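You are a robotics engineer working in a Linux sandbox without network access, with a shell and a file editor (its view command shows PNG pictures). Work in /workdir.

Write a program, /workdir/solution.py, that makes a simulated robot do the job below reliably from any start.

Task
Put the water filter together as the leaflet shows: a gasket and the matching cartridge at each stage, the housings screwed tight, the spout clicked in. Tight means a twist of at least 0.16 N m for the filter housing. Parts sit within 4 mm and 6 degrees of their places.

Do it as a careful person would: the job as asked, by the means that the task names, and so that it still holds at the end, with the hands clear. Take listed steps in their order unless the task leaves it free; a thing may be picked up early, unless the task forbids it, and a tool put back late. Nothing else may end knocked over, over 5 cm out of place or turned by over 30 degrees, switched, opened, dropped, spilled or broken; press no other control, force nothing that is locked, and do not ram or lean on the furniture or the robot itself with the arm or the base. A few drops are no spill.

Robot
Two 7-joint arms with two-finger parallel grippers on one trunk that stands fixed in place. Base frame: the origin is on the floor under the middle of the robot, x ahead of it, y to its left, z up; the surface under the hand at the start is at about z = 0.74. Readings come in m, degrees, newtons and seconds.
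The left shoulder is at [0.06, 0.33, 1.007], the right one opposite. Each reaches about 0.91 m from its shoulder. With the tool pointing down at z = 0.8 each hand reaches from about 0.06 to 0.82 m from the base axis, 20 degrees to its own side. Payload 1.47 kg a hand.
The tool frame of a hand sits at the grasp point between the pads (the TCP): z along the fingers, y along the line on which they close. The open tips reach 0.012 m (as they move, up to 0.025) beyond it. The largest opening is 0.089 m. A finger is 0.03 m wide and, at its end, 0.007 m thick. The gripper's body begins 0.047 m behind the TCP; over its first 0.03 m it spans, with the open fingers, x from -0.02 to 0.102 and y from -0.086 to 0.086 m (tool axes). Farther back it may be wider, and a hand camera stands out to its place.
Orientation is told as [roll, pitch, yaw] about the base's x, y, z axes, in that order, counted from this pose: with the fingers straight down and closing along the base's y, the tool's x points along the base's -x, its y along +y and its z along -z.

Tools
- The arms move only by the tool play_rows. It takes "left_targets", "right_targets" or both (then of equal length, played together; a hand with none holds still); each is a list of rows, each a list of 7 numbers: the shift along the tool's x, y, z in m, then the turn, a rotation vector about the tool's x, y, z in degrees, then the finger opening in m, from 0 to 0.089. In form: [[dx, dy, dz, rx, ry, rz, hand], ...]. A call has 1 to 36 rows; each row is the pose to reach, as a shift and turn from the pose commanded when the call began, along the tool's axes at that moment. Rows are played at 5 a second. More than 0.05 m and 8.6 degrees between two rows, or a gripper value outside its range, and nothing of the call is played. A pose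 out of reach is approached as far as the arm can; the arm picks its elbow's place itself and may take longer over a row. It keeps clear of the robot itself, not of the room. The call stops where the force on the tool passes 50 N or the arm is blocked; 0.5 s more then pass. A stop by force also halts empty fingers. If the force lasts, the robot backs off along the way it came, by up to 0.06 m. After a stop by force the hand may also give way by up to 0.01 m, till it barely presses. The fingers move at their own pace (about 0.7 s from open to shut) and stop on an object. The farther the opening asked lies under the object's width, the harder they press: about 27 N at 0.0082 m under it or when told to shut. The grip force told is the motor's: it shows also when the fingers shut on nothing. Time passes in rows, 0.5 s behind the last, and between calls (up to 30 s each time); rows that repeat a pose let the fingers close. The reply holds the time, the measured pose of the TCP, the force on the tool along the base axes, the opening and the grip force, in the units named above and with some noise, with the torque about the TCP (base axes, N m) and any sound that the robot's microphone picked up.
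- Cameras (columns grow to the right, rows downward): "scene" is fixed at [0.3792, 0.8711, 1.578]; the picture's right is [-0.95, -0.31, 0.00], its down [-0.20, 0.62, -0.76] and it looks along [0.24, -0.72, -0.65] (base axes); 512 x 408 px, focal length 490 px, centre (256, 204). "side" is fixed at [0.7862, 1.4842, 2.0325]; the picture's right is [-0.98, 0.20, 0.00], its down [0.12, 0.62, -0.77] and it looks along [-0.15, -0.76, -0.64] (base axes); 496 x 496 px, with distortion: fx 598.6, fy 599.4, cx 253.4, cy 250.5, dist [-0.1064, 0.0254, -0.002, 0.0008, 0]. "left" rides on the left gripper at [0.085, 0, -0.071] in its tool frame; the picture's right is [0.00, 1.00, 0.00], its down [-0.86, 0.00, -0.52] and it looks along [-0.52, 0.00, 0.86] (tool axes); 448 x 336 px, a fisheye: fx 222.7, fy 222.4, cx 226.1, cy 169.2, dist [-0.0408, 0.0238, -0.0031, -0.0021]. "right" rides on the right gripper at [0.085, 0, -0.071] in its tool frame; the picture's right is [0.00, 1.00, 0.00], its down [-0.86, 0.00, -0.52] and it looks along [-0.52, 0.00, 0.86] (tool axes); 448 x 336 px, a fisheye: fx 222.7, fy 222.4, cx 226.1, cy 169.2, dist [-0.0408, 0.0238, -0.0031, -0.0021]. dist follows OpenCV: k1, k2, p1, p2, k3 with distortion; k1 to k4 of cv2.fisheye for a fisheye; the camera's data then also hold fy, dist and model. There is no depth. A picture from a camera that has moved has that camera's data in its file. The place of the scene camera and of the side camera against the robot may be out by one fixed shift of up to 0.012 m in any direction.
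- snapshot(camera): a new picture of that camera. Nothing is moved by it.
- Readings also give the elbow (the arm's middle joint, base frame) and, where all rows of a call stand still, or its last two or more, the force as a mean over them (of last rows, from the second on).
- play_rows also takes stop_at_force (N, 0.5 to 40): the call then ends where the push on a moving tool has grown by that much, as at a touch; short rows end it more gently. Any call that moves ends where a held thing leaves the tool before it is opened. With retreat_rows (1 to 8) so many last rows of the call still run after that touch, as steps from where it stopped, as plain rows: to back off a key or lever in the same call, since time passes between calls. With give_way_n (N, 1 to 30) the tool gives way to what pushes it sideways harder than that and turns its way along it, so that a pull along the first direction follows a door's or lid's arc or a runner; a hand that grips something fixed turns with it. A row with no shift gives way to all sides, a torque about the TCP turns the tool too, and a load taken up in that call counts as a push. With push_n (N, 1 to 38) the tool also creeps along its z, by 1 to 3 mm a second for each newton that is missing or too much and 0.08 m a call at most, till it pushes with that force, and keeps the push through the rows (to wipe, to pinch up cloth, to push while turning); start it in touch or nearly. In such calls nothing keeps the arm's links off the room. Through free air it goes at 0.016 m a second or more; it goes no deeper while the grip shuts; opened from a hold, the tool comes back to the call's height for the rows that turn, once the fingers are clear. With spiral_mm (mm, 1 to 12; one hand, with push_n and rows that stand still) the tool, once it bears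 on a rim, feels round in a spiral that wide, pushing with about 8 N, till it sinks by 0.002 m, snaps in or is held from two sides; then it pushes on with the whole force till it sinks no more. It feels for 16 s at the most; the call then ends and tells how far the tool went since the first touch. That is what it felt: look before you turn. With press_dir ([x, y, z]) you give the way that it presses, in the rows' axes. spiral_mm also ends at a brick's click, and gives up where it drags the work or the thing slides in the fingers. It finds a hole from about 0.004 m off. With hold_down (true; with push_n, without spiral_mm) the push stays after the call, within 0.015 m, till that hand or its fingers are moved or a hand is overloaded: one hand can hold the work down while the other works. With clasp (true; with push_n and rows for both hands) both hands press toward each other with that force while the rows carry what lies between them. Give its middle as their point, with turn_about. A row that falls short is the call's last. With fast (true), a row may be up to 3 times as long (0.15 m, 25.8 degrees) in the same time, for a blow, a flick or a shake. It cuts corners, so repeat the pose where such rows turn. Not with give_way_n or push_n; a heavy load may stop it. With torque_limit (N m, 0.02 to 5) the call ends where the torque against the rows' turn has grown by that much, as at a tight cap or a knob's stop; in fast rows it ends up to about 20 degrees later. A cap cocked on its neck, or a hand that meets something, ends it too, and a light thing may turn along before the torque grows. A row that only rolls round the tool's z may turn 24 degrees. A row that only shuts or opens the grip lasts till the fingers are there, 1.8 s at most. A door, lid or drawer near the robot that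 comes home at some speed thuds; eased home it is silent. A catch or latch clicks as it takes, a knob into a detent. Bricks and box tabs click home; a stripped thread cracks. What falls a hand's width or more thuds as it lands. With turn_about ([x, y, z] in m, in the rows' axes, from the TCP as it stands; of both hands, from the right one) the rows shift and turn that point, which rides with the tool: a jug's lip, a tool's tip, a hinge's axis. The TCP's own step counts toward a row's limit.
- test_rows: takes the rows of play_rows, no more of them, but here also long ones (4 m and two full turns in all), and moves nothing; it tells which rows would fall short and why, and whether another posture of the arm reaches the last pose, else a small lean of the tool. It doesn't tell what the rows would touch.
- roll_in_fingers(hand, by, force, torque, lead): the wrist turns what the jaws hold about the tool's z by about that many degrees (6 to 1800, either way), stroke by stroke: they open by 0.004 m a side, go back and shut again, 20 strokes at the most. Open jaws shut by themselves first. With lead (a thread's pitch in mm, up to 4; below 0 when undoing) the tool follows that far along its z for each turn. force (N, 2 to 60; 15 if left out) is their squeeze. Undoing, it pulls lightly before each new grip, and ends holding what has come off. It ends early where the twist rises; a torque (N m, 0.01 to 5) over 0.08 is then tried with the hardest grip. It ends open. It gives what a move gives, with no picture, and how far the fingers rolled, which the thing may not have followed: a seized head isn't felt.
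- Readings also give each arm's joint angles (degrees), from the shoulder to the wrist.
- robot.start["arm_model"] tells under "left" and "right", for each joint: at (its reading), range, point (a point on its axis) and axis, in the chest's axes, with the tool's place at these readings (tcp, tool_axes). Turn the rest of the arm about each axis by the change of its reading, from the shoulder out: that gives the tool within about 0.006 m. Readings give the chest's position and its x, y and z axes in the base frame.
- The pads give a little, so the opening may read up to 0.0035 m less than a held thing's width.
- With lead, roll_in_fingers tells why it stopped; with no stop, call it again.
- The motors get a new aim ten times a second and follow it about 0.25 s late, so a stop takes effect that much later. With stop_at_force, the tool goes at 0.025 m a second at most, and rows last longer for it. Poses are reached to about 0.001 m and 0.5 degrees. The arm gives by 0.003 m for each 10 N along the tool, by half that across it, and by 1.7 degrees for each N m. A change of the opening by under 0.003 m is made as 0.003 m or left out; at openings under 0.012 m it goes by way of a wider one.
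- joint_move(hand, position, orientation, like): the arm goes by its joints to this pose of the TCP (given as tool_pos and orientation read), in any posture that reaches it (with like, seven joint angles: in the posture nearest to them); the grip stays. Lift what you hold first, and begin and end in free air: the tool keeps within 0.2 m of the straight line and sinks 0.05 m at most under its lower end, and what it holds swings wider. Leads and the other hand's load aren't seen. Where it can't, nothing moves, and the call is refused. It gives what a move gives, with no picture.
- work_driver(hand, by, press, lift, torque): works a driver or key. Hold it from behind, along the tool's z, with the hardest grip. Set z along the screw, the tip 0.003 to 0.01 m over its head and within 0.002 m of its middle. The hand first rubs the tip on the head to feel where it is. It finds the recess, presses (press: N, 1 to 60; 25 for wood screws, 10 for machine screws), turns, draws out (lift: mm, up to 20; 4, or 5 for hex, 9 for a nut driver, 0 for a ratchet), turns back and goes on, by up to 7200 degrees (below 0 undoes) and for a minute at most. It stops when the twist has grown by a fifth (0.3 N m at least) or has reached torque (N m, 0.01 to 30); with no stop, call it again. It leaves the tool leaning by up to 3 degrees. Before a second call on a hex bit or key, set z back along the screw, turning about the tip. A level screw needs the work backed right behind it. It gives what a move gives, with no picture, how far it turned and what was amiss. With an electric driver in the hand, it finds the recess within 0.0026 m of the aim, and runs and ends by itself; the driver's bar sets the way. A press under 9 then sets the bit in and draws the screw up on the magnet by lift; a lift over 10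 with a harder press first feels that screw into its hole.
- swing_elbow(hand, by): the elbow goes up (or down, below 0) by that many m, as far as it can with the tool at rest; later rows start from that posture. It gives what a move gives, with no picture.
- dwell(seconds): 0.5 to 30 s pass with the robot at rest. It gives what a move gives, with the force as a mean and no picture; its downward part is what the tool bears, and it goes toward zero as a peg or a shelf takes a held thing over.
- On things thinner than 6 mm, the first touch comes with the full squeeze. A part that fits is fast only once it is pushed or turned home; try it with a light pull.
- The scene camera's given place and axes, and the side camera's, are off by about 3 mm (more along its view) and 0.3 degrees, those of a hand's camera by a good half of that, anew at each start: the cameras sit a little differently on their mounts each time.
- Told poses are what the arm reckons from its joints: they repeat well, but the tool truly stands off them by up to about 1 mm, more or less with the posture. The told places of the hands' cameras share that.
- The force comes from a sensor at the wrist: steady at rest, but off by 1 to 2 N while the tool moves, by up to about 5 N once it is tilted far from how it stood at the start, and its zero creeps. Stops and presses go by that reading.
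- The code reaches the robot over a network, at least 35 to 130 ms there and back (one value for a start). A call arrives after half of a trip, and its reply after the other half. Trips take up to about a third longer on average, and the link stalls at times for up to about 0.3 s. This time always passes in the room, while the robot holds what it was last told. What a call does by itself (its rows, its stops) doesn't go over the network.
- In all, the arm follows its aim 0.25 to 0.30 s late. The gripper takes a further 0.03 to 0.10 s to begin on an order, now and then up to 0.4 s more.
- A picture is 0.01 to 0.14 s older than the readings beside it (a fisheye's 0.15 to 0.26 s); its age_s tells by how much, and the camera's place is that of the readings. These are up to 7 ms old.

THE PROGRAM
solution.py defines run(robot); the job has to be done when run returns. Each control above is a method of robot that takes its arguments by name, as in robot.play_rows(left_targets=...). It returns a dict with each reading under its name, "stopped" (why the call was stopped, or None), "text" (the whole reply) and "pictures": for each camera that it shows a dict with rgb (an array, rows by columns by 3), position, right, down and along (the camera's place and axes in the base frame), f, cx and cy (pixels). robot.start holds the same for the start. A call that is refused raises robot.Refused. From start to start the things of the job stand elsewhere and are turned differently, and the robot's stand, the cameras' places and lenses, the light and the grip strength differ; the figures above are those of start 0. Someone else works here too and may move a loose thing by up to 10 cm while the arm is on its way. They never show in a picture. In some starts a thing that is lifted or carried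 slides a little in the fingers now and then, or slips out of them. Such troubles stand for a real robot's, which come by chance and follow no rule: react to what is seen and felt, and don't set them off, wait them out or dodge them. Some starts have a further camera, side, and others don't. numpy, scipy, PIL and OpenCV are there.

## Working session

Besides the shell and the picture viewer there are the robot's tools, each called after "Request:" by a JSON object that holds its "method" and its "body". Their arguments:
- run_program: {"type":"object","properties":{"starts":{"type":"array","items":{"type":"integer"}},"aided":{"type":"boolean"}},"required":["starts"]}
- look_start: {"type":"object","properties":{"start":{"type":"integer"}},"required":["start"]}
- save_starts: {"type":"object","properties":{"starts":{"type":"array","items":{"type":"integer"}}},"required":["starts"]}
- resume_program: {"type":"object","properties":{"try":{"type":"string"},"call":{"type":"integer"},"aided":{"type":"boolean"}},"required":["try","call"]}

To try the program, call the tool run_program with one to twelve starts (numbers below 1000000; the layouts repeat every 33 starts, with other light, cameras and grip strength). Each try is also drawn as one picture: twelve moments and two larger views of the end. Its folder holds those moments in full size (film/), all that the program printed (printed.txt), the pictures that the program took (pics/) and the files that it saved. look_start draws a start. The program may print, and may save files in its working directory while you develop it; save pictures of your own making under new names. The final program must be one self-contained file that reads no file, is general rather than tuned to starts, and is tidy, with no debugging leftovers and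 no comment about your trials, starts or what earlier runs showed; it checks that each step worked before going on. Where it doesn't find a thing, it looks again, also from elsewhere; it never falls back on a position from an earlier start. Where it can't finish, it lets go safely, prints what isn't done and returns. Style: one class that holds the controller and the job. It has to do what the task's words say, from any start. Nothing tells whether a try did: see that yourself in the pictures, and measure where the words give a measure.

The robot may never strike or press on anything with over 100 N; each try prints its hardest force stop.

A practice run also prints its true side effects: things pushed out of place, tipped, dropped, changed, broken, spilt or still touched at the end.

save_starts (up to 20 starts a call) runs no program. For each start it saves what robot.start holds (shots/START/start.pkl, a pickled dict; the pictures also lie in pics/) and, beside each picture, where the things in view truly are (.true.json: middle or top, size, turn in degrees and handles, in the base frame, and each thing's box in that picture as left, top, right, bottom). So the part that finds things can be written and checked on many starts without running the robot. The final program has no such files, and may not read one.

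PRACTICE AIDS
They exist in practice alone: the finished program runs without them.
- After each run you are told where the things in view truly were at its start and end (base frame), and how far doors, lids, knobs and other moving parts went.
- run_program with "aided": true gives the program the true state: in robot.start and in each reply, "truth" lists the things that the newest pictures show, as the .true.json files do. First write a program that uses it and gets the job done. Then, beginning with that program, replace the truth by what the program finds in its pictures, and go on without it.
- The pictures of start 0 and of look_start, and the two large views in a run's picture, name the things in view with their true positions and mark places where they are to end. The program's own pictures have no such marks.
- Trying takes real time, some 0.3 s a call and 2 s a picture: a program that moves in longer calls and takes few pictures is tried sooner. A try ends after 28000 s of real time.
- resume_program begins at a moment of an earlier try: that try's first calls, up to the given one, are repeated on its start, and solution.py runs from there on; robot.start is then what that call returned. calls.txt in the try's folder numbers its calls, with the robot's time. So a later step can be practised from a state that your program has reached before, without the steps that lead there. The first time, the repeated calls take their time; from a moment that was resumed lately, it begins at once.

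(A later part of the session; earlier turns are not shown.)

```bash
cd /workdir && cat src/d_seeing.py
```

```text
    # ------------------------------------------------------------------ seeing

    def look(self, hand):
        picture = self.command("snapshot", camera=hand)["pictures"][hand]
        view = new_view(picture, self.pose(hand), self.gap(hand))
        remount(view, self.mounting[hand])
        return view

    def look_from(self, hand, p, frame):
        """The view from this pose in a list, which is empty if the hand can't get there."""
        self.park(other(hand))
        return [self.look(hand)] if self.travel(hand, self.drawn_in(hand, p, frame[:, 2]), frame) else []

    def look_at(self, hand, target, yaw, distance, steepness):
        """Looks at the target from `steepness` above the level, clear of the fingers."""
        frame = tool_frame(yaw, max(0.0, 70 - steepness))
        eye = target + distance * (np.sin(np.radians(steepness)) * UP - np.cos(np.radians(steepness)) * heading(yaw))
        return self.look_from(hand, eye - frame @ CAMERA_PLACE, frame)

    def occluders(self, part):
        return self.things(part) + [self.held(hand) for hand in HANDS if self.load[hand]]

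    def borne_out(self, part, views, others, searching=False):
        """Whether the views prove the part. More is asked in a search than in a look at where it should be."""
        if not views:
            return False
        if not searching:
            return score_of(part, views, others) > PROOF[part.kind][2]
        return (np.array(evidence(part, views, others)) > (0.15, *PROOF[part.kind][:2])).all()

    def known(self, kind):
        return [thing for thing in self.loose if thing.kind == kind]

    def forget(self, part):
        self.loose = [thing for thing in self.loose if thing is not part]

    def tray_under(self, p):
        return next((tray for tray in self.known("tray") if distance_to(tray, at_height(p, TABLE)) < 0.001), None)

    def floor_under(self, points):
        """The height of the table, or of the base or tray on it, under each point."""
        return TABLE + np.max([high * (plan < 0) for thing in (self.base, *self.known("tray"))
                               for plan, _, high in prisms_of(thing, *local_coordinates(thing, points))], 0)

    def rest(self, part):
        """Lets a ring, or a round part that seems about upright, come to rest on what is under it."""
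        tray, level = self.tray_under(part.foot), lean_of(part) < 6
        if level:
            part.foot, part.axes = at_height(middle(part), part.foot[2]), tray.axes if tray else np.eye(3)
        rim = part.foot + 0.9 * SIZE[part.kind][0] * heading(np.arange(0, 360, 5.0)) @ part.axes.T
        floor = self.floor_under(rim)
        if part.kind == "gasket":
            borne_all_round = min(np.roll(floor, start)[:len(rim) // 2].max() for start in range(len(rim)))
            part.foot[2] += (borne_all_round if level else floor.min()) - rim[:, 2].min()
        elif level:
            part.foot[2] = min((floor.min(), RIB_TOP if tray else BOSS_TOP), key=lambda z: abs(z - part.foot[2]))

    def locate(self, part, views):
        """Fits a resting thing to the views, and tells whether it is really there."""
        others, in_holder = self.occluders(part), part.kind == "spout" and lean_of(part) < 25
        if part.kind in ("base", "tray"):
            refine(part, views, (0.004, 0.004, 0, 0, 0, 2), (6, 3, 2, 2), others)
        elif in_holder and lean_of(part) < 6:
            refine(part, views, (0.002, 0.002, 0.0005, 1, 1, 3), (3, 2, 2), others)
        else:
            if len(views) > 1:
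                refine(part, views, (0.005, 0.005, 0.003, 4, 4, 6), others=others)
                self.rest(part)
            refine(part, views, (0.003, 0.003, 0.0002, 0, 0, 3 * (lean_of(part) > 45)), others=others)
        return self.borne_out(part, views, others, searching=len(views) > 1 and not in_holder)

    def crowds(self, part):
        """Whether the thing would lie where another one is, on the table's edge or in the leaflet."""
        if part.kind == "tray":
            return any(distance_to(thing, part.foot) < 0.05 for thing in (self.base, *self.known("tray")))
        spheres, centre = part_spheres(part), middle(part)
        if not TABLE_FRONT + 0.027 < centre[0] < LEAFLET_FOOT - 0.014 or spheres[:, 0].max() > LEAFLET_FOOT + 0.004:
            return True
        return any(np.linalg.norm(middle(thing) - centre) < 0.02
                   or (distance_to(thing, spheres[:, :3]) - spheres[:, 3]).min() < -0.004
                   for thing in self.things() if thing.kind != "tray")

    def candidates(self, kind, scans):
        """Where a thing of this kind may be, each with the views that show the place."""
        if kind == "spout":
            for tray, (views, low, high) in product(self.known("tray"), scans):
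                if (low < tray.foot[:2]).all() and (tray.foot[:2] < high).all():
                    for foot, lean in ((SPOUT_HOLDER, 2), (SPOUT_HOLDER + [0.004, 0, 0.016], 16)):
                        yield moved(new_part(kind, foot, turn([0, -1, 0], lean)), pose_of(tray)), views
        found = [(score, part, views) for views, low, high in scans for score, part in guesses(kind, views, low, high)]
        tried = []
        for _, part, views in sorted(found, key=lambda entry: -entry[0])[:150]:
            is_new = all(np.linalg.norm(middle(part) - p) > 0.008 for p in tried)
            if is_new and len(tried) < 12 and not self.crowds(part):
                tried.append(middle(part))
                yield part, views

    def take_stock(self, scans):
        """Checks the known things against the scans, and looks in them for the missing ones."""
        for thing, (views, low, high) in product(list(self.loose), scans):
            if (low < thing.foot[:2]).all() and (thing.foot[:2] < high).all() and not self.locate(thing, views):
                self.forget(thing)
        for kind in COUNT:
            for part, views in self.candidates(kind, scans) if self.missing(kind) else ():
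                if self.locate(part, views) and not self.crowds(part):
                    if kind == "housing" and lean_of(part) > 45 and has_cap_at_foot(part, views):
                        part = new_part(kind, along(part, SIZE[kind][1]), part.axes * [1, -1, -1])
                        self.locate(part, views)
                    self.loose.append(part)
                if not self.missing(kind):
                    break

    def missing(self, kind):
        accounted_for = self.loose + self.fitted + [load for load in self.load.values() if load]
        return COUNT[kind] - sum(thing.kind == kind for thing in accounted_for)

    def scan(self, offset, yaws=(15, 55, 95), distance=0.34):
        """Views of one part of the table from several sides, and the corners of that part."""
        y = self.table_middle + offset
        hand = "left" if y > 0 else "right"
        centre = np.array([0.70 if offset else 0.62, y, 0.77])
        views = [view for yaw in yaws for view in self.look_at(hand, centre, side_of(hand) * yaw, distance, 62)]
        if len(views) < 2:
            raise RuntimeError("the table can't be looked over")
        return views, np.array([TABLE_FRONT + 0.02, y - 0.2]), np.array([LEAFLET_FOOT + 0.02, y + 0.2])

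    def search(self, kind, near):
        """Looks over the table, first round `near`, till all things of this kind are found."""
        offsets = sorted((-0.35, 0, 0.35), key=lambda offset: abs(self.table_middle + offset - near[1]))
        for manner, offset in product(({}, {"yaws": (0, 35, 75, 120), "distance": 0.3}), offsets):
            if self.missing(kind):
                self.take_stock([self.scan(offset, **manner)])
        if not self.known(kind):
            raise RuntimeError(f"no {kind} is to be found")

    def find_base(self, hand):
        side = side_of(hand)
        for y, yaw in ((0.1, 0), (0.2, -20), (0.0, 20)):
            views = self.look_from(hand, np.array([0.48, side * y, 1.03]), tool_frame(side * yaw, 12))
            bases = [new_part("base", *pose_of(self.base))] if self.base else []
            bases += [base for _, base in guesses("base", views, (0.5, -0.25), (0.8, 0.25))[:5]] if views else []
            others = self.occluders(self.base)
            for base in bases:
                refine(base, views, (0.01, 0.01, 0, 0, 0, 3), (8, 5, 3, 2), others)
            bases = [base for base in bases if self.borne_out(base, views, others, searching=True)]
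            if bases:
                self.base = max(bases, key=lambda base: score_of(base, views, others))
                return views
        raise RuntimeError("the filter's base is not to be found")

    def check_base(self, hand):
        """Fits the base anew to what this hand sees of it, which also takes out most of the arm's own error."""
        views = [self.look(hand)]
        if evidence(self.base, views, self.occluders(self.base))[0] > 0.2 and not self.locate(self.base, views):
            self.find_base(hand)
            raise RuntimeError("the base is not where it was")
        return views

    def fit_load(self, hand, views, slides, swings, play):
        """The best fit of the load to the views, among these slides and swings in the fingers, and its score."""
        (p, frame), others = self.pose(hand), self.things()
        pads, across = p + 0.012 * frame[:, 2], frame[:, 1]
        parts = [moved(self.load[hand], (pads + swung @ (p - pads - slide * UP), swung @ frame))
                 for slide, swung in product(slides, [turn(across, swing) for swing in swings])]
        sideways = unit(np.cross(across, parts[0].axes[:, 2]))
        part = best_fit(parts, views, (0.0025, 0.0007, play, 0.7, 2.5, 0.5), others,
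                        np.c_[sideways, across, np.cross(sideways, across)])
        return moved(part, inverse((p, frame))), score_of(part, views, others)

    def load_has_shifted(self, hand, views):
        """Whether the load has plainly slid or swung in the fingers; if so, it is known anew."""
        score = self.fit_load(hand, views, [0], [0], 0.001)[1]
        if score < PROOF[self.load[hand].kind][2] + 0.1:
            load, better = self.fit_load(hand, views, np.arange(-0.006, 0.031, 0.006), range(-40, 41, 5), 0.003)
            if better > max(score + 0.25, PROOF[load.kind][2]):
                self.load[hand] = load
                return True
        return False

    def inspect_load(self, hand):
        """Finds how the load really sits in the fingers. Tells whether that is about as it was.

        The fingers hide the spout, and the palm a part that is held by its side: the other hand looks at those too.
        """
        load, views = self.load[hand], [self.look(hand)]
        if load.kind == "spout" or angle_between(load.axes[:, 2], -UP) > 35:
            for view in self.look_at(other(hand), middle(self.held(hand)), 58 * side_of(hand), 0.32, 30):
                mask_gripper(view, self.pose(hand), self.gap(hand))
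                views.append(view)
            self.park(other(hand))
        shifted = load.kind != "gasket" and self.load_has_shifted(hand, views)
        if load.kind == "gasket":
            fitted, score = self.fit_load(hand, views, (0, 0.005, -0.005), (0, -6, 6, -14, 14), 0.003)
        elif len(views) > 1:
            fitted, score = self.fit_load(hand, views, (0, -0.006, 0.006, -0.012, 0.012), (0, -3, 3, -7, 7), 0.003)
        else:
            fitted, score = self.fit_load(hand, views, [0], [0], 0.0005)
        if score > PROOF[load.kind][2]:
            self.load[hand] = fitted
        return not shifted

    def calibrate(self, hand):
        """Finds the base, and how the camera really sits on the hand, by turning the hand over the base."""
        views = self.find_base(hand)
        self.table_middle = self.base.foot[1]
        side = side_of(hand)
        p = np.array([self.base.foot[0] - 0.025, self.table_middle + side * 0.05, 0.925])
        frames = [tool_frame(bearing(p - SHOULDER[hand]) + 180 + side * twist) for twist in range(160, -161, -80)]
        views += self.look_from(hand, p, frames[0])
        views += [self.look(hand) for frame in frames[1:] if self.swing_to(hand, p, frame)]
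        spread = (0.01, 0.01, 0.0007, 0.2, 0.2, 3)
        self.mounting[hand] += refine(self.base, views, spread, (8, 5, 3, 2, 2), camera_spread=1)
        self.base = new_part("base", at_height(self.base.foot, TABLE), turn(UP, bearing(self.base.axes[:, 0])))
        if len(views) < 4 or not self.borne_out(self.base, views, (), searching=True):
            raise RuntimeError(f"the {hand} camera doesn't agree with its hand")

    def read_labels(self):
        """The cartridge that each stage takes, by the coloured marks on the base's front, or else as on the leaflet."""
        marks = np.array([[self.on_base(stage + y, z, -BASE_HALF[0]) for y in (0.029, 0.033) for z in (0.756, 0.76)]
                          for stage in STAGES])
        for hand, yaw in (("left", 0), ("left", -20), ("right", 15)):
            for view in self.look_at(hand, marks.mean((0, 1)), yaw, 0.22, 40):
                pixels = project(view, marks)
                light, blue = (sample(image, pixels).mean(1) for image in (view.rgb.max(-1), view.maps["blue"]))
                darkest = np.argmin(light + 255 * (blue == blue.max()))
                if blue.max() > 0.5 and light[darkest] < 0.6 * light.max():
                    return [{darkest: "carbon", blue.argmax(): "mineral"}.get(i, "sediment") for i in range(3)]
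        return CARTRIDGES

    def survey(self):
        scans = []
        for hand, offset in (("right", -0.35), ("left", 0.35)):
            self.calibrate(hand)
            scans.append(self.scan(offset))
        self.take_stock(scans)
        self.cartridges = self.read_labels()
```

```bash
cd /workdir && cat src/e_handling.py
```

```text
    # ------------------------------------------------------------------ choosing grips

    def effort(self, hand, p, frame, rise, kind, ignore):
        """How awkward it is to stand at this pose, to rise from it and to back off; infinite if it can't be done."""
        crosswise, twist = self.crosswise(hand, p, frame[:, 2]), self.twist(hand, p, frame)
        if crosswise > 0.75 or not self.reaches(hand, p + rise * UP, frame) or not self.reaches(hand, p, frame):
            return np.inf
        poses = [(p + way, frame) for way in (0, rise / 2 * UP, rise * UP, -0.03 * frame[:, 2], -0.06 * frame[:, 2])]
        room = self.clearance(hand, poses, gripper_spheres(OPENINGS[kind][0]), ignore).min()
        if room < 0.0015:
            return np.inf
        setbacks = sum(who == hand and np.linalg.norm(place - p) < 0.15 and np.trace(axes.T @ frame) > 2.8
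                       for who, place, axes in self.setbacks)
        return (2500 * max(0.0, 0.012 - room) + 25 * crosswise ** 2 + 15 * setbacks
                + 0.02 * abs(twist - self.twist_now(hand)) + 0.3 * max(0.0, abs(twist - 180) - 160))

    def grip(self, part, drop, spin, lean):
        """The pose of the tool in the part's frame, with the fingertips clear of what the part rests on."""
        frame = tool_frame(spin, lean)
        point = np.array([-0.012 * (part.kind == "spout" and abs(lean) < 45), 0, SIZE[part.kind][1] - drop])
        p, axes = chained(pose_of(part), (point, frame))
        half = OPENINGS[part.kind][0] / 2 + 0.007
        sweep = np.outer((1, -1), np.linspace(0.02, half, 8)).ravel()
        tips = p + lattice(np.linspace(-0.015, 0.015, 10), sweep, [0.012], 0)[:, :3] @ axes.T
        height = p[2] - self.floor_under(tips).max() - 0.001 - abs(axes[2, :2]) @ [0.015, half]
        depth = tip_reach(OPENINGS[part.kind][2]) - height / max(-axes[2, 2], 0.1)
        return point - np.clip(depth, 0, 0.022) * frame[:, 2], frame

    def placements(self, hand, load, berth, steepest):
        """The poses of the tool that put this load at the berth, the handiest first."""
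        rise, found = berth.hover - berth.foot[2], []
        if angle_between(load.axes[:, 2], -UP) <= steepest:
            for spin in berth.spins:
                p, frame = chained((berth.foot, self.base.axes @ turn(UP, spin)), inverse(pose_of(load)))
                found.append((self.effort(hand, p, frame, rise, load.kind, berth.support), (p, frame)))
        return handiest(found)

    def lift_for(self, part):
        """How far a part has to rise to be clear of what it stands on or in."""
        on_base = distance_to(self.base, at_height(part.foot, BASE_TOP)) < 0.001
        return max(0.06 if part.kind == "spout" else 0.02, (HEIGHTS[part.kind][0] - part.foot[2]) * on_base)

    def grip_effort(self, hand, part, grip):
        """How awkward it is to take the part with this grip; a ring also has to lie well between the pads."""
        p, frame = chained(pose_of(part), grip)
        shallowness = max(0.0, (middle(part) - p) @ frame[:, 2]) * (part.kind == "gasket")
        return (self.effort(hand, p, frame, self.lift_for(part), part.kind, part) + 2000 * shallowness
                + 40 * abs(frame[2, 1]) + 30 * np.linalg.norm(p - SHOULDER[hand]))

    def plans(self, part, berth, steepest):
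        """The hands and grips that take the part to the berth, if there is one, the handiest first."""
        on_ribs = part.kind == "gasket" and abs(part.foot[2] - RIB_TOP) < 0.002 and lean_of(part) < 1
        found = []
        for drop, lean, spins in HOLDS[part.kind]:
            uphill = {spin: part.axes[2] @ tool_frame(spin, lean) for spin in ((0, 180) if on_ribs else spins)}
            grips = [self.grip(part, drop, spin, lean) for spin, (_, closing, fingers) in uphill.items()
                     if abs(lean) <= steepest and fingers < -0.68 and abs(closing) < 0.3]
            for hand in HANDS:
                picks = [(self.grip_effort(hand, part, grip) + 0.4 * abs(lean), grip) for grip in grips]
                for effort, grip in sorted(picks, key=lambda entry: entry[0])[:2]:
                    load = new_part(part.kind, *inverse(grip))
                    if effort < np.inf and (not berth or self.placements(hand, load, berth, steepest)):
                        found.append((effort, (hand, grip)))
        return handiest(found)

    def berth(self, kind, y, any_way_round=False):
        """The place on the base that a part is carried to."""
        hover, z = HEIGHTS[kind]
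        return SimpleNamespace(kind=kind, y=y, foot=self.on_base(y, BOSS_TOP if kind == "gasket" else z), hover=hover,
                               spins=ALL_ROUND if any_way_round or kind != "spout" else [0], support=self.base)

    def free_spots(self, kind):
        """Places on the table in front of the base where there is room for a part, and both hands can reach it."""
        spots = [np.array([TABLE_FRONT + 0.085, y, TABLE]) for y in (0, -0.08, 0.08, -0.15, 0.15, -0.22, 0.22)]
        return [SimpleNamespace(kind=kind, foot=p, hover=TABLE + 0.025, spins=ALL_ROUND, support=None) for p in spots
                if min(distance_to(thing, p + 0.01 * UP) for thing in self.things()) > 0.05]

    def stands(self, kind):
        """Places where a part can stand while the hand takes a new hold."""
        return [self.berth(kind, SOCKET, any_way_round=True)] if kind == "spout" else self.free_spots(kind)

    # ------------------------------------------------------------------ taking and carrying

    def approach(self, hand, part, grip, back):
        """Stands `back` behind the grip and looks at the part once more. Tells whether the hand got there."""
        p, frame = chained(pose_of(part), grip)
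        views = self.look_from(hand, p - back * frame[:, 2], frame)
        if views and not self.locate(part, views):
            self.forget(part)
            raise RuntimeError(f"the {part.kind} is not where it was")
        return bool(views)

    def skim(self, hand, shut):
        """Sets the fingertips down and shuts them along the surface; they reach out as they shut, so the hand rises."""
        fingers, wide = self.aim[hand][1][:, 2], self.opening[hand]
        self.shift(hand, 0.007 * fingers, step=0.002, stop_at_force=3)
        tips = self.aim[hand][0] + tip_reach(wide) * fingers
        for opening in np.linspace(wide, shut, 5)[1:]:
            self.opening[hand] = opening
            self.glide(hand, tips - tip_reach(opening) * fingers, rest=1, stop_at_force=15)

    def close_on(self, hand, kind, p, frame):
        """Puts the open fingers round a part, and shuts them."""
        _, shut, width = OPENINGS[kind]
        self.settle(hand, p - 0.035 * frame[:, 2], frame)
        if self.shift(hand, 0.035 * frame[:, 2], step=0.005, rest=1, stop_at_force=6)["stopped"]:
            raise RuntimeError(f"the fingers met something on their way to the {kind}")
        if kind == "gasket":
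            self.skim(hand, shut)
        self.set_fingers(hand, shut, rest=4)
        too_stiff = kind == "gasket" and self.readings[hand + "_finger_force"] > 8
        if not self.grips(hand) or abs(self.gap(hand) - width) > 0.005 or too_stiff:
            self.set_fingers(hand, OPENINGS[kind][0])
            raise RuntimeError(f"the fingers missed the {kind}")

    def is_round_boss(self, part, y):
        """Whether this is a ring that lies round the boss of that stage, or hangs on it."""
        return part.kind == "gasket" and np.linalg.norm((part.foot - self.on_base(y, TABLE))[:2]) < 0.017

    def fetch(self, berth):
        """Picks up a part for the berth, with a grip that serves there or else at a stand. Gives the hand."""
        kind = berth.kind
        if self.missing(kind):
            self.search(kind, self.last_seen)
        parts = sorted((part for part in self.known(kind) if not any(self.is_round_boss(part, y) for y in STAGES)),
                       key=lambda part: (lean_of(part) > 45, np.linalg.norm(part.foot - berth.foot)))
        goals = [(berth, 26)] + [(stand, 110) for stand in self.stands(kind)[:2]] + [(None, 110)]
        for (goal, steepest), part in product(goals, parts):
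            self.last_seen = part.foot
            for hand, grip in self.plans(part, goal, steepest)[:5]:
                self.opening[hand] = OPENINGS[kind][0]
                near = all(self.approach(hand, part, grip, back) for back in (0.13, 0.06))
                if near and self.arm_can(hand, [chained(pose_of(part), grip)]):
                    self.forget(part)
                    self.close_on(hand, kind, *chained(pose_of(part), grip))
                    self.load[hand] = new_part(kind, *inverse(grip))
                    self.shift(hand, self.lift_for(part) * UP, step=0.01)
                    return hand
        self.loose = [thing for thing in self.loose if thing.kind != kind]
        raise RuntimeError(f"there is no way to take the {kind}")

    def upright_at(self, hand, foot, frame=None):
        """The pose of the tool, near `frame`, at which its load stands upright with its foot at this place."""
        frame = self.aim[hand][1] if frame is None else frame
        frame = turn_between(frame @ self.load[hand].axes[:, 2], UP) @ frame
        return foot - frame @ self.load[hand].foot, frame

    def prove_hold(self, hand, berth):
        """Touches the table with the load to learn how far it has slid, and looks how it leans.

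        Tells whether the hold is good enough to go on with.
        """
        spots = sorted(self.free_spots(berth.kind), key=lambda spot: abs(spot.foot[1] - berth.foot[1]))
        for spot, (_, frame) in product(spots[:3], self.placements(hand, self.load[hand], berth, 32)[:3]):
            if self.travel(hand, *self.upright_at(hand, spot.foot + 0.028 * UP, frame)):
                slide = self.touch(hand, TABLE)
                self.shift(hand, 0.02 * UP, step=0.01, rest=2)
                return self.inspect_load(hand) and slide < 0.006
        return False

    def hover(self, hand, berth, steepest=32):
        """Holds the load right over its berth. Tells whether this hold allows that."""
        for _, frame in self.placements(hand, self.load[hand], berth, steepest)[:4]:
            if self.travel(hand, *self.upright_at(hand, at_height(berth.foot, berth.hover), frame)):
                self.glide(hand, rest=1)
                views = self.check_base(hand)
                if berth.kind == "spout":
                    self.inspect_load(hand)
                elif berth.kind != "gasket" and self.load_has_shifted(hand, views):
                    return False
                self.settle(hand, *self.upright_at(hand, self.on_base(berth.y, berth.hover)))
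                return True
        return False

    def touch(self, hand, level):
        """Lowers the load onto a surface at this height. Gives how much lower it hangs than was thought."""
        slide = self.lower(hand, level - 0.014) - level
        self.load[hand].foot = self.load[hand].foot - slide * self.pose(hand)[1][2]
        return slide

    def lower(self, hand, z, step=0.002, force=4):
        """Lowers the load till its foot is at this height or it touches. Gives the height of its foot."""
        self.shift(hand, (z - self.held(hand).foot[2]) * UP, step=step, rest=1, stop_at_force=force)
        return self.held(hand).foot[2]

    def let_go(self, hand):
        """Opens the fingers and draws them off the part. Gives the part."""
        part, self.load[hand] = self.held(hand), None
        self.last_seen = part.foot
        self.set_fingers(hand, OPENINGS[part.kind][0], rest=3)
        self.withdraw(hand)
        return part

    def withdraw(self, hand, back=0.06):
        p, frame = self.aim[hand]
        self.glide(hand, self.drawn_in(hand, p - back * frame[:, 2], frame[:, 2]), step=0.012, rest=1)

    def set_down(self, hand):
        """Stands the load on a free spot of the table, or the spout loosely in its socket."""
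        load = self.load[hand]
        for stand in self.stands(load.kind):
            if load.kind == "spout":
                if self.hover(hand, stand, 115):
                    self.find_socket(hand)
                    self.loose.append(self.let_go(hand))
                    return
            elif any(self.travel(hand, p + 0.025 * UP, frame)
                     for p, frame in self.placements(hand, load, stand, 115)[:3]):
                self.glide(hand, rest=1)
                self.inspect_load(hand)
                self.glide(hand, *self.upright_at(hand, stand.foot + 0.015 * UP), rest=1)
                self.lower(hand, TABLE - 0.015)
                self.loose.append(new_part(load.kind, at_height(self.let_go(hand).foot, TABLE)))
                return
        self.lay_down(hand)

    def lay_down(self, hand):
        """Puts the load on a free spot of the table as it hangs, with its top towards the robot if it lies."""
        load, frame = self.load[hand], self.aim[hand][1]
        if lean_of(self.held(hand)) > 45:
            frame = turn(UP, 180 - bearing(frame @ load.axes[:, 2])) @ frame
        spheres = part_spheres(moved(load, (0 * UP, frame)))
        lowest = at_height(spheres.mean(0), (spheres[:, 2] - spheres[:, 3]).min())
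        for spot in self.free_spots(load.kind):
            if self.travel(hand, spot.foot + 0.025 * UP - lowest, frame):
                self.lower(hand, self.held(hand).foot[2] - 0.035)
                self.loose.append(self.let_go(hand))
                return
        raise RuntimeError("there is no place to put the part down")

    def bring(self, berth):
        """Gets a part to hover over the berth, taking a new hold on the way if need be. Gives the hand."""
        for _ in range(4):
            hand = next((hand for hand in HANDS if self.load[hand]), None) or self.fetch(berth)
            if (berth.kind in ("gasket", "spout") or self.prove_hold(hand, berth)) and self.hover(hand, berth):
                return hand
            self.set_down(hand)
        raise RuntimeError(f"the {berth.kind} can't be brought to its place")
```

```bash
cd /workdir && cat src/f_job.py
```

```text
    # ------------------------------------------------------------------ the job

    def seen_at(self, kind, y, views):
        """The part that the views show in or on this place of the base; None if they show none.

        One view doesn't tell the height of a tall part, which then is the one that was felt.
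        """
        seat, others = self.seat(kind, y), self.things()
        parts, spread = [seat], (0.002, 0.002, 0.0005, 1, 1, 1)
        if kind == "gasket" or len(views) > 1:
            parts.append(new_part(kind, seat.foot + 0.006 * UP, seat.axes))
            spread = (0.003, 0.003, 0.004, 5, 5, 1)
        if kind == "gasket":
            parts += [new_part(kind, seat.foot + 0.008 * UP + off * heading(yaw), turn(heading(yaw + 90), 18))
                      for off, yaw in product((0.002, 0.007, 0.012), np.arange(0, 360, 45.0))]
        part = best_fit(parts, views, spread, others)
        return part if self.borne_out(part, views, others) else None

    def sits(self, part, y):
        off = middle(part) - middle(self.seat(part.kind, y))
        is_fast = part.kind != "spout" or "snap" in self.heard
        return is_fast and max(np.hypot(*off[:2]), abs(off[2])) < 0.004 and lean_of(part) < 6

    def nearer_hand(self, y):
        return "left" if self.on_base(y, TABLE)[1] > 0 else "right"

    def fit(self, kind, y, put_in):
        """Brings a part to its place and puts it in, unless one that was lost from sight is there already."""
        part = None
        self.loose = [thing for thing in self.loose if not self.is_round_boss(thing, y)]
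        if self.missing(kind):
            hand, target = self.nearer_hand(y), middle(self.seat(kind, y))
            views = [view for yaw in (-30, 30) for view in self.look_at(hand, target, yaw, 0.25, 55)]
            part = self.seen_at(kind, y, views)
        if not part:
            hand = self.bring(self.berth(kind, y))
            put_in(hand, y)
            self.let_go(hand)
            part = self.seen_at(kind, y, [self.look(hand)])
        if part and kind == "gasket" and not self.sits(part, y):
            part = self.ease_down(part, y)
        if not part or not self.sits(part, y):
            self.loose += [part] if part and kind != "gasket" else []
            raise RuntimeError(f"the {kind} is not seen to sit in its place")
        self.fitted.append(moved(self.seat(kind, y), inverse(pose_of(self.base))))

    def lower_tips(self, hand, z, step):
        """Lowers the load till the fingertips are at this height."""
        spheres, (p, frame) = gripper_spheres(self.gap(hand)), self.pose(hand)
        tips = p[2] + (spheres[:, :3] @ frame[2] - spheres[:, 3]).min()
        self.lower(hand, self.held(hand).foot[2] - (tips - z), step)

    def put_gasket_in(self, hand, y):
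        """The ring is carried squeezed to an oval; it is round again once it is down over the spigot."""
        self.lower_tips(hand, BOSS_TOP + 0.003, 0.005)
        self.glide(hand, rest=2)
        if self.gap(hand) < 0.05:
            raise RuntimeError("the gasket isn't round")
        self.inspect_load(hand)
        self.settle(hand, *self.upright_at(hand, self.on_base(y, self.held(hand).foot[2])))
        self.lower_tips(hand, BASE_TOP + 0.002, 0.002)

    def ease_down(self, ring, y):
        """Nudges the low side of a ring that hangs on its boss inwards and presses it down. Gives the ring as it is."""
        def tips_at(p, z, gap):
            return at_height(p, z + tip_reach(gap))

        hand, low = self.nearer_hand(y), unit(at_height(ring.axes[:, 2], 0))
        wide, snug, narrow = 0.066, 0.0575, 0.047
        frame = min((tool_frame(bearing(low) + spin) for spin in (90, -90)),
                    key=lambda frame: abs(self.twist(hand, ring.foot, frame) - 180))
        self.opening[hand] = wide
        if not self.look_from(hand, tips_at(ring.foot, 0.83, wide), frame):
            raise RuntimeError("the gasket is out of reach")
        self.check_base(hand)
        boss = self.on_base(y, TABLE)
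        self.glide(hand, tips_at(ring.foot, BASE_TOP + 0.002, snug), step=0.005, stop_at_force=4)
        self.opening[hand] = snug
        self.glide(hand, tips_at(boss - 0.0025 * low, BASE_TOP + 0.002, snug), step=0.002, rest=2)
        self.opening[hand] = wide - 0.002
        self.glide(hand, tips_at(boss, BASE_TOP + 0.002, snug), rest=1)
        self.shift(hand, 0.025 * UP, step=0.01)
        self.set_fingers(hand, narrow)
        self.glide(hand, tips_at(boss, BASE_TOP + 0.004, narrow), step=0.003, stop_at_force=4)
        self.withdraw(hand, 0.03)
        self.opening[hand] = OPENINGS["gasket"][0]
        self.withdraw(hand, 0.03)
        return self.seen_at("gasket", y, [self.look(hand)])

    def sink(self, hand, z, margin):
        """Lowers the load to its seat at this height; where it bears on a rim just above, it feels for the way in."""
        self.lower(hand, z + 0.025, step=0.005)
        if z + margin < self.lower(hand, z - 0.008) < z + 0.022:
            self.glide(hand, rest=4, push_n=8, spiral_mm=4, press_dir=self.down(hand))
        if self.held(hand).foot[2] > z + margin:
            raise RuntimeError(f"the {self.load[hand].kind} doesn't go down to its seat")

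    def put_cartridge_in(self, hand, _):
        self.sink(hand, BOSS_TOP, 0.007)

    def put_housing_on(self, hand, _):
        self.sink(hand, HEIGHTS["housing"][1], 0.0022)

    def find_socket(self, hand):
        """Touches the socket's rim with the spout, then tries places round its middle till the stem goes in.

        The stem's place is well known along the line on which the fingers close, and less well across it.
        """
        closing = unit(at_height(self.aim[hand][1][:, 1], 0))
        across, over = np.cross(UP, closing), self.on_base(SOCKET, SOCKET_TOP + 0.006)
        self.settle(hand, *self.upright_at(hand, at_height(over + 0.008 * closing, HEIGHTS["spout"][0])))
        self.touch(hand, SOCKET_TOP)
        for i, j in sorted(product(range(-4, 5), (0, 1, -1)), key=lambda place: np.hypot(place[0], 1.5 * place[1])):
            self.shift(hand, (over[2] - self.held(hand).foot[2]) * UP)
            self.settle(hand, *self.upright_at(hand, over + 0.0018 * (i * across + j * closing)))
            if self.lower(hand, SOCKET_TOP - 0.008, force=8) < SOCKET_TOP - 0.006:
                self.lower(hand, SOCKET_TOP - 0.02)
                return
        raise RuntimeError("the spout doesn't go into its socket")

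    def put_spout_in(self, hand, _):
        self.find_socket(hand)
        self.heard = ""
        for _ in range(3):
            if "snap" not in self.heard:
                self.glide(hand, rest=5, push_n=19, press_dir=self.down(hand))
        self.shift(hand, ARM_GIVE * self.readings[hand + "_wrist_force"][2] * UP, step=0.004)
        if "snap" not in self.heard:
            raise RuntimeError("the spout doesn't click in")

    def fit_gasket(self, stage):
        self.fit("gasket", STAGES[stage], self.put_gasket_in)

    def fit_cartridge(self, stage):
        self.fit(self.cartridges[stage], STAGES[stage], self.put_cartridge_in)

    def fit_housing(self, stage):
        self.fit("housing", STAGES[stage], self.put_housing_on)

    def fit_spout(self):
        self.fit("spout", SOCKET, self.put_spout_in)

    def screw_housing(self, stage):
        y, z = STAGES[stage], HEIGHTS["housing"][1] + SIZE["housing"][1] - 0.012
        hand = self.nearer_hand(y)
        frame = tool_frame(bearing(self.on_base(y, z) - SHOULDER[hand]) + 270)
        self.park(other(hand))
        self.opening[hand] = OPENINGS["housing"][0]
        if not self.travel(hand, self.on_base(y, z + 0.05), frame):
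            raise RuntimeError("the housing is out of reach")
        self.check_base(hand)
        self.close_on(hand, "housing", self.on_base(y, z), frame)
        reply = self.command("roll_in_fingers", hand=hand, by=1800, force=20, torque=TIGHT_TORQUE, lead=THREAD_PITCH)
        self.aim[hand], self.opening[hand] = self.pose(hand), OPENINGS["housing"][0]
        self.withdraw(hand)
        self.rolled[y] += abs(reply["fingers rolled"])
        if "torque asked for" not in (reply["stopped"] or "") or self.rolled[y] < 0.75 * THREAD_ANGLE:
            raise RuntimeError("the housing isn't screwed down")

    def recover(self):
        """Takes the hands up and away from whatever went wrong."""
        for hand in HANDS:
            if self.load[hand]:
                if self.held(hand).foot[2] < HEIGHTS[self.load[hand].kind][0] - 0.002:
                    self.shift(hand, self.lift_for(self.held(hand)) * UP, step=0.01)
            elif self.aim[hand][0][2] < 1.0:
                if self.grips(hand):
                    self.set_fingers(hand, min(WIDE_OPEN, self.gap(hand) + 0.018))
                self.withdraw(hand, 0.08)

    def attempt(self, step, *arguments):
        """Runs a step till it works, within reason, shunning the poses in which it failed. Tells whether it did."""
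        troubles, self.setbacks = (RuntimeError, ValueError, self.robot.Refused), []
        for _ in range(10):
            try:
                step(*arguments)
                return True
            except troubles as trouble:
                print(f"Trouble: {trouble}.")
            self.setbacks += [(hand, *self.aim[hand]) for hand in HANDS]
            with suppress(*troubles):
                self.recover()
        return False

    def clear_hands(self, put_away):
        for hand in HANDS:
            if self.load[hand]:
                put_away(hand)
            self.park(hand)

    def steps(self):
        stages = list(enumerate(("left", "middle", "right")))
        return [("find the parts", self.survey),
                *[(f"seat the {name} gasket", self.fit_gasket, i) for i, name in stages[::-1]],
                *[(f"seat the {name} cartridge", self.fit_cartridge, i) for i, name in stages[::-1]],
                *[(f"{verb} the {name} housing", step, i) for i, name in stages
                  for verb, step in (("put on", self.fit_housing), ("tighten", self.screw_housing))],
                ("click the spout in", self.fit_spout)]

    def assemble(self):
        steps = self.steps()
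        while steps and self.attempt(*steps[0][1:]):
            steps.pop(0)
        if not any(self.attempt(self.clear_hands, put_away) for put_away in (self.set_down, self.lay_down)):
            steps.append(("take the hands clear",))
        left_over = ", ".join(step[0] for step in steps)
        print(f"Not done: {left_over}." if steps else "The water filter is put together.")
```

```bash
cd /workdir && cat dev/dbg3.py && cat dev/x4.py && cat dev/q18.py && cat dev/ed.py && cat dev/mk.sh dev/mk2.sh && cat dev/rs.py && cat dev/vw.py
```

```text
import pickle, builtins, time, traceback, re
def log(*a):
    with open('log.txt','a') as f: builtins.print(*a,file=f)
np.set_printoptions(precision=1,suppress=True,linewidth=200)
def mm(v): return '['+' '.join('%.1f'%(1000*x) for x in np.atleast_1d(v))+']'
def print(*a): log('!!',*a); builtins.print(*a)
class Dbg(FilterAssembler):
    def __init__(s,robot):
        super().__init__(robot); s.views=[]; s.tag=''; s.truth=[]; s.ncall=0; s.tv=0; s.states={}; s.nc=0
    def t(s): return '%d/%d'%(s.readings['time_s'],s.ncall)
    def squeeze(s,h): return s.readings[h+'_finger_force']
    def J(s,h): return 'J'+str([int(j) for j in s.joints(h)])
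    def command(s,name,**k):
        r=super().command(name,**k); s.ncall+=1
        if name=='snapshot':
            s.truth=r.get('truth') or []; h=k['camera']
            p=dict(r['pictures'][h]); p['rgb']=cv2.imencode('.png',p['rgb'])[1]
            s.views.append(dict(tag=s.tag,hand=h,pic=p,pose=s.pose(h),gap=s.gap(h),truth=s.truth,mount=s.mounting[h].copy(),load=s.load[h] and vars(s.load[h]).copy(),oload=s.load[other(h)] and vars(s.held(other(h))).copy(),opose=s.pose(other(h)),ogap=s.gap(other(h)),things=[vars(t).copy() for t in s.things()],t=s.t()))
        heard=[l for l in r['text'].split('\n') if l.startswith('heard') or 'leant' in l or 'touch' in l and 'stopped' not in l]
        if heard: log('  ',s.t(),name,heard)
        if r['stopped'] and 'changed by as much' not in r['stopped']: log('  ',s.t(),name,'STOP',r['stopped'][:160])
        if name=='roll_in_fingers': log('  ',s.t(),'rolled',r['fingers rolled'],r['strokes'],mm(s.pose(k['hand'])[0]))
        if 'spiral_mm' in k: log('  ',s.t(),'FEEL')
        return r
    def err(s,part):
        T=[t for t in s.truth if part.kind in t['name']]
        if not T: return 'tilt %.1f'%lean_of(part)
        c=middle(part)
        if part.kind=='spout': c=c-0.028*part.axes[:,0]
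        t=min(T,key=lambda t:np.linalg.norm(np.array(t['centre'])-c)); e=c-t['centre']
        if part.kind in('base','tray'): e[2]=0
        return 'err %s tilt %.1f/%s'%(mm(e),lean_of(part),t['tilt'])+(' yaw %.1f/%s'%(bearing(part.axes[:,0]),t['yaw']+90) if part.kind in('base','tray','spout') else '')
    def borne_out(s,part,views,others,**k):
        ok=super().borne_out(part,views,others,**k)
        if views:
            ev=evidence(part,views,others)
            if ok or len(views)<3 or ev[1]>0.25: log('    ','v%d'%(len(s.views)-1),part.kind,'OK' if ok else 'NO',len(views),'ev %.2f %.2f %.2f'%ev,'sc %.2f'%(ev[1]+ev[2]/2),mm(middle(part)),s.err(part))
        return ok
    def arm_can(s,hand,poses):
        ok=super().arm_can(hand,poses); s.ncall+=1; s.nc+=not ok
        return ok
    def travel(s,hand,p,frame,**k):
        s.nc=0; ok=super().travel(hand,p,frame,**k)
        if not ok or s.nc: log('  ',s.t(),'travel ok' if ok else 'TRAVEL FAILED',hand,mm(p),frame[:,2],'tw %d lag %.1f cannot %d'%(s.twist(hand,p,frame),s.lag(hand),s.nc),s.J(hand))
        return ok
    def straighten(s,hand):
        a=s.J(hand); super().straighten(hand); log('  ',s.t(),'STRAIGHTEN',hand,a,s.J(hand))
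    def attempt(s,step,*a):
        s.tag=step.__name__+str(a); log(s.t(),s.tag,'cpu %d'%time.process_time())
        s.states[s.ncall]=pickle.dumps({k:v for k,v in vars(s).items() if k not in('robot','views','states','readings','truth','steps')})
        return super().attempt(step,*a)
    def close_on(s,hand,kind,p,frame):
        try: super().close_on(hand,kind,p,frame)
        finally: log('  ',s.t(),'grip',hand,kind,'lean %d twist %d'%(angle_between(frame[:,2],-UP),s.twist(hand,p,frame)),'gap',s.gap(hand),s.squeeze(hand),'miss',mm(s.pose(hand)[0]-p),'Fz',s.readings[hand+'_wrist_force'][2])
    def lower(s,hand,z,*a,**k):
        r=super().lower(hand,z,*a,**k); log('  ',s.t(),'lower to',mm(z),'got',mm(s.held(hand).foot),'F',s.readings[hand+'_wrist_force'],'gap',s.gap(hand),s.squeeze(hand),'lean %d twist %d'%(angle_between(s.aim[hand][1][:,2],-UP),s.twist_now(hand))); return r
    def inspect_load(s,hand):
        a=s.load[hand]; r=super().inspect_load(hand); b=s.load[hand]
        log('     in hand change',r,mm(b.foot-a.foot),np.degrees(Rotation.from_matrix(b.axes@a.axes.T).as_rotvec())); return r
    def fit_load(s,hand,view,slides,swings,play):
        l,sc=super().fit_load(hand,view,slides,swings,play); p=moved(l,s.pose(hand)); log('       fit_load v%d'%(len(s.views)-1),len(slides),len(swings),'score %.2f'%sc,s.err(p)); return l,sc
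    def set_down(s,hand):
        log('  ',s.t(),'SET DOWN'); return super().set_down(hand)
    def scan(s,*a,**k):
        log('  ',s.t(),'scan',a,k); return super().scan(*a,**k)
def go(s,f):
    t0=time.time()
    try: f()
    except Exception: log(traceback.format_exc()); builtins.print('CRASHED')
    finally: log(s.t(),'real %d'%(time.time()-t0)); pickle.dump(s.views,open('views.pkl','wb')); pickle.dump(s.states,open('states.pkl','wb'))
def run(robot):
    s=Dbg(robot); go(s,s.assemble)

class X(Dbg):
    n=0; drops=0
    def fit_gasket(s,i):
        return super().fit_gasket(i)
    def attempt(s,step,*a):
        s.drops=0; return super().attempt(step,*a)
    def hover(s,hand,berth,*a):
        if berth.kind=='gasket' and not s.drops:
            s.drops=1; s.n+=1
            rng=np.random.default_rng(int(abs(s.robot.start['pictures']['left']['f']*1e3))+s.n)
            src=s.held(hand).foot; goal=at_height(berth.foot,berth.hover); u=rng.uniform(0.1,0.95)
            p=at_height(src+(goal-src)*u+rng.uniform(-1,1,3)*[0.03,0.02,0],0.835+rng.uniform(0,0.03))
            if s.travel(hand,*s.upright_at(hand,p)):
                log('   DROP at',mm(s.held(hand).foot)); s.opening[hand]=0.063; s.glide(hand,rest=3)
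                s.command('dwell',seconds=1.0); s.check_load(hand)
        return super().hover(hand,berth,*a)
    def steps(s): return super().steps()[:4]
def run(robot):
    s=X(robot); go(s,s.assemble)
import sys,glob,pickle,re; sys.path.insert(0,'/workdir/dev')
from vw import *
cases=[]
for f in sorted(glob.glob('/workdir/runs/0[23][0-9]_*/log.txt')):
    run=f.split('/')[-2]
    if int(run[:3])<25: continue
    L=[l for l in open(f) if re.search(r'v\d+ gasket (OK|NO) 3 ',l) and 'err' in l]
    if not L: continue
    D=None; seen=[]
    for l in L:
        i=int(re.search(r'v(\d+)',l).group(1))
        if i<20: continue
        D=D or LV(run)
        est=np.array([float(x) for x in re.search(r'\[([^\]]*)\] err',l).group(1).split()])/1000
        T=[t for d in D[i-2:i+1] for t in d['truth'] if 'gasket' in t['name']]
        t=min(T,key=lambda t:np.linalg.norm(est-t['centre']))
        if np.linalg.norm(est-t['centre'])>0.02 or (abs(t['centre'][2]-0.755)<0.0006 and t['tilt']==0): continue
        if sum(np.linalg.norm(np.array(t['centre'])-c)<0.002 for c in seen)>1: continue
        seen.append(np.array(t['centre'])); cases.append((run,i,D[i-2:i+1],t))
        print(run,i,t['centre'],t['tilt'],l.split('err')[1].strip())
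pickle.dump(cases,open('q18.pkl','wb'))
def sub(path, old, new, count=1):
    s=open(path).read()
    assert old in s, (path, old[:70])
    open(path,'w').write(s.replace(old,new,count))
def between(path, a, b, new):
    s=open(path).read(); i=s.index(a); j=s.index(b,i) if b else len(s)
    open(path,'w').write(s[:i]+new+s[j:])
A,B,C,D,E,F=['/workdir/src/'+n for n in('a_head.py','b_vision.py','c_motion.py','d_seeing.py','e_handling.py','f_job.py')]
#!/bin/bash
cd /workdir; cat src/[a-f]_*.py "$@" > solution.py && python3 -m pyflakes solution.py 2>/dev/null; python3 -c "import ast;ast.parse(open('/workdir/solution.py').read())"; wc -l solution.py
#!/bin/bash
cd /workdir/dev; (python3 -W ignore mock.py "list($1)[::2]" $2 > /tmp/m0a.txt & python3 -W ignore mock.py "list($1)[1::2]" $2 > /tmp/m0b.txt; wait); cat /tmp/m0a.txt /tmp/m0b.txt | grep -v "put together" | cut -c1-220
"""rs.py RUN CALL [extra.py]: builds solution.py that resumes with the saved state of that run at that call."""
import sys,pickle,base64,subprocess
run,call=sys.argv[1],int(sys.argv[2])
S=pickle.load(open(f'/workdir/runs/{run}/states.pkl','rb'))
extra=open(sys.argv[3]).read() if len(sys.argv)>3 else 'X=Dbg\n'
open('/workdir/dev/_resume.py','w').write(f'''
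import base64
STATE={base64.b64encode(S[call])!r}
{extra}
def run(robot):
    s=X(robot); vars(s).update(pickle.loads(base64.b64decode(STATE)))
    for k,v in vars(X(robot)).items(): vars(s).setdefault(k,v)
    S=s.steps(); names=[x[1].__name__+str(tuple(x[2:])) for x in S]
    S=S[names.index(s.tag):][:getattr(s,'NSTEPS',99)]; s.steps=lambda:S
    go(s,getattr(s,'experiment',s.assemble))
''')
subprocess.run(['dev/mk.sh','dev/dbg3.py','dev/_resume.py'],cwd='/workdir')
import sys,glob,pickle; sys.path.insert(0,'/workdir/dev')
from pv import *
def LV(run):
    D=pickle.load(open(f'/workdir/runs/{run}/views.pkl','rb'))
    for d in D: d['pic']['rgb']=cv2.imdecode(d['pic']['rgb'],1)
    return D
def mk(d):
    v=V(d); remount(v,d['mount']); v.things=[SimpleNamespace(**t) for t in d['things']]; v.load=d['load'] and moved(SimpleNamespace(**d['load']),v.pose); v.truth=d['truth']; v.gap=d['gap']; v.tag=d['tag']; return v
if __name__=='__main__':
    ims=[];tags=[]
    for a in sys.argv[2:]:
        run,idx=a.split(':'); D=LV(run)
        for i in eval('['+idx+']'):
            v=mk(D[i]); ims.append(draw(v,[v.load] if v.load and 'd' in sys.argv[1] else [],2)); tags.append(f'{run[4:]} v{i} {D[i]["tag"][:14]}')
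    n=int(sys.argv[1][0]); mont(ims,n,'/workdir/view/v1.png',min(1,1900/n/896),tags)
```

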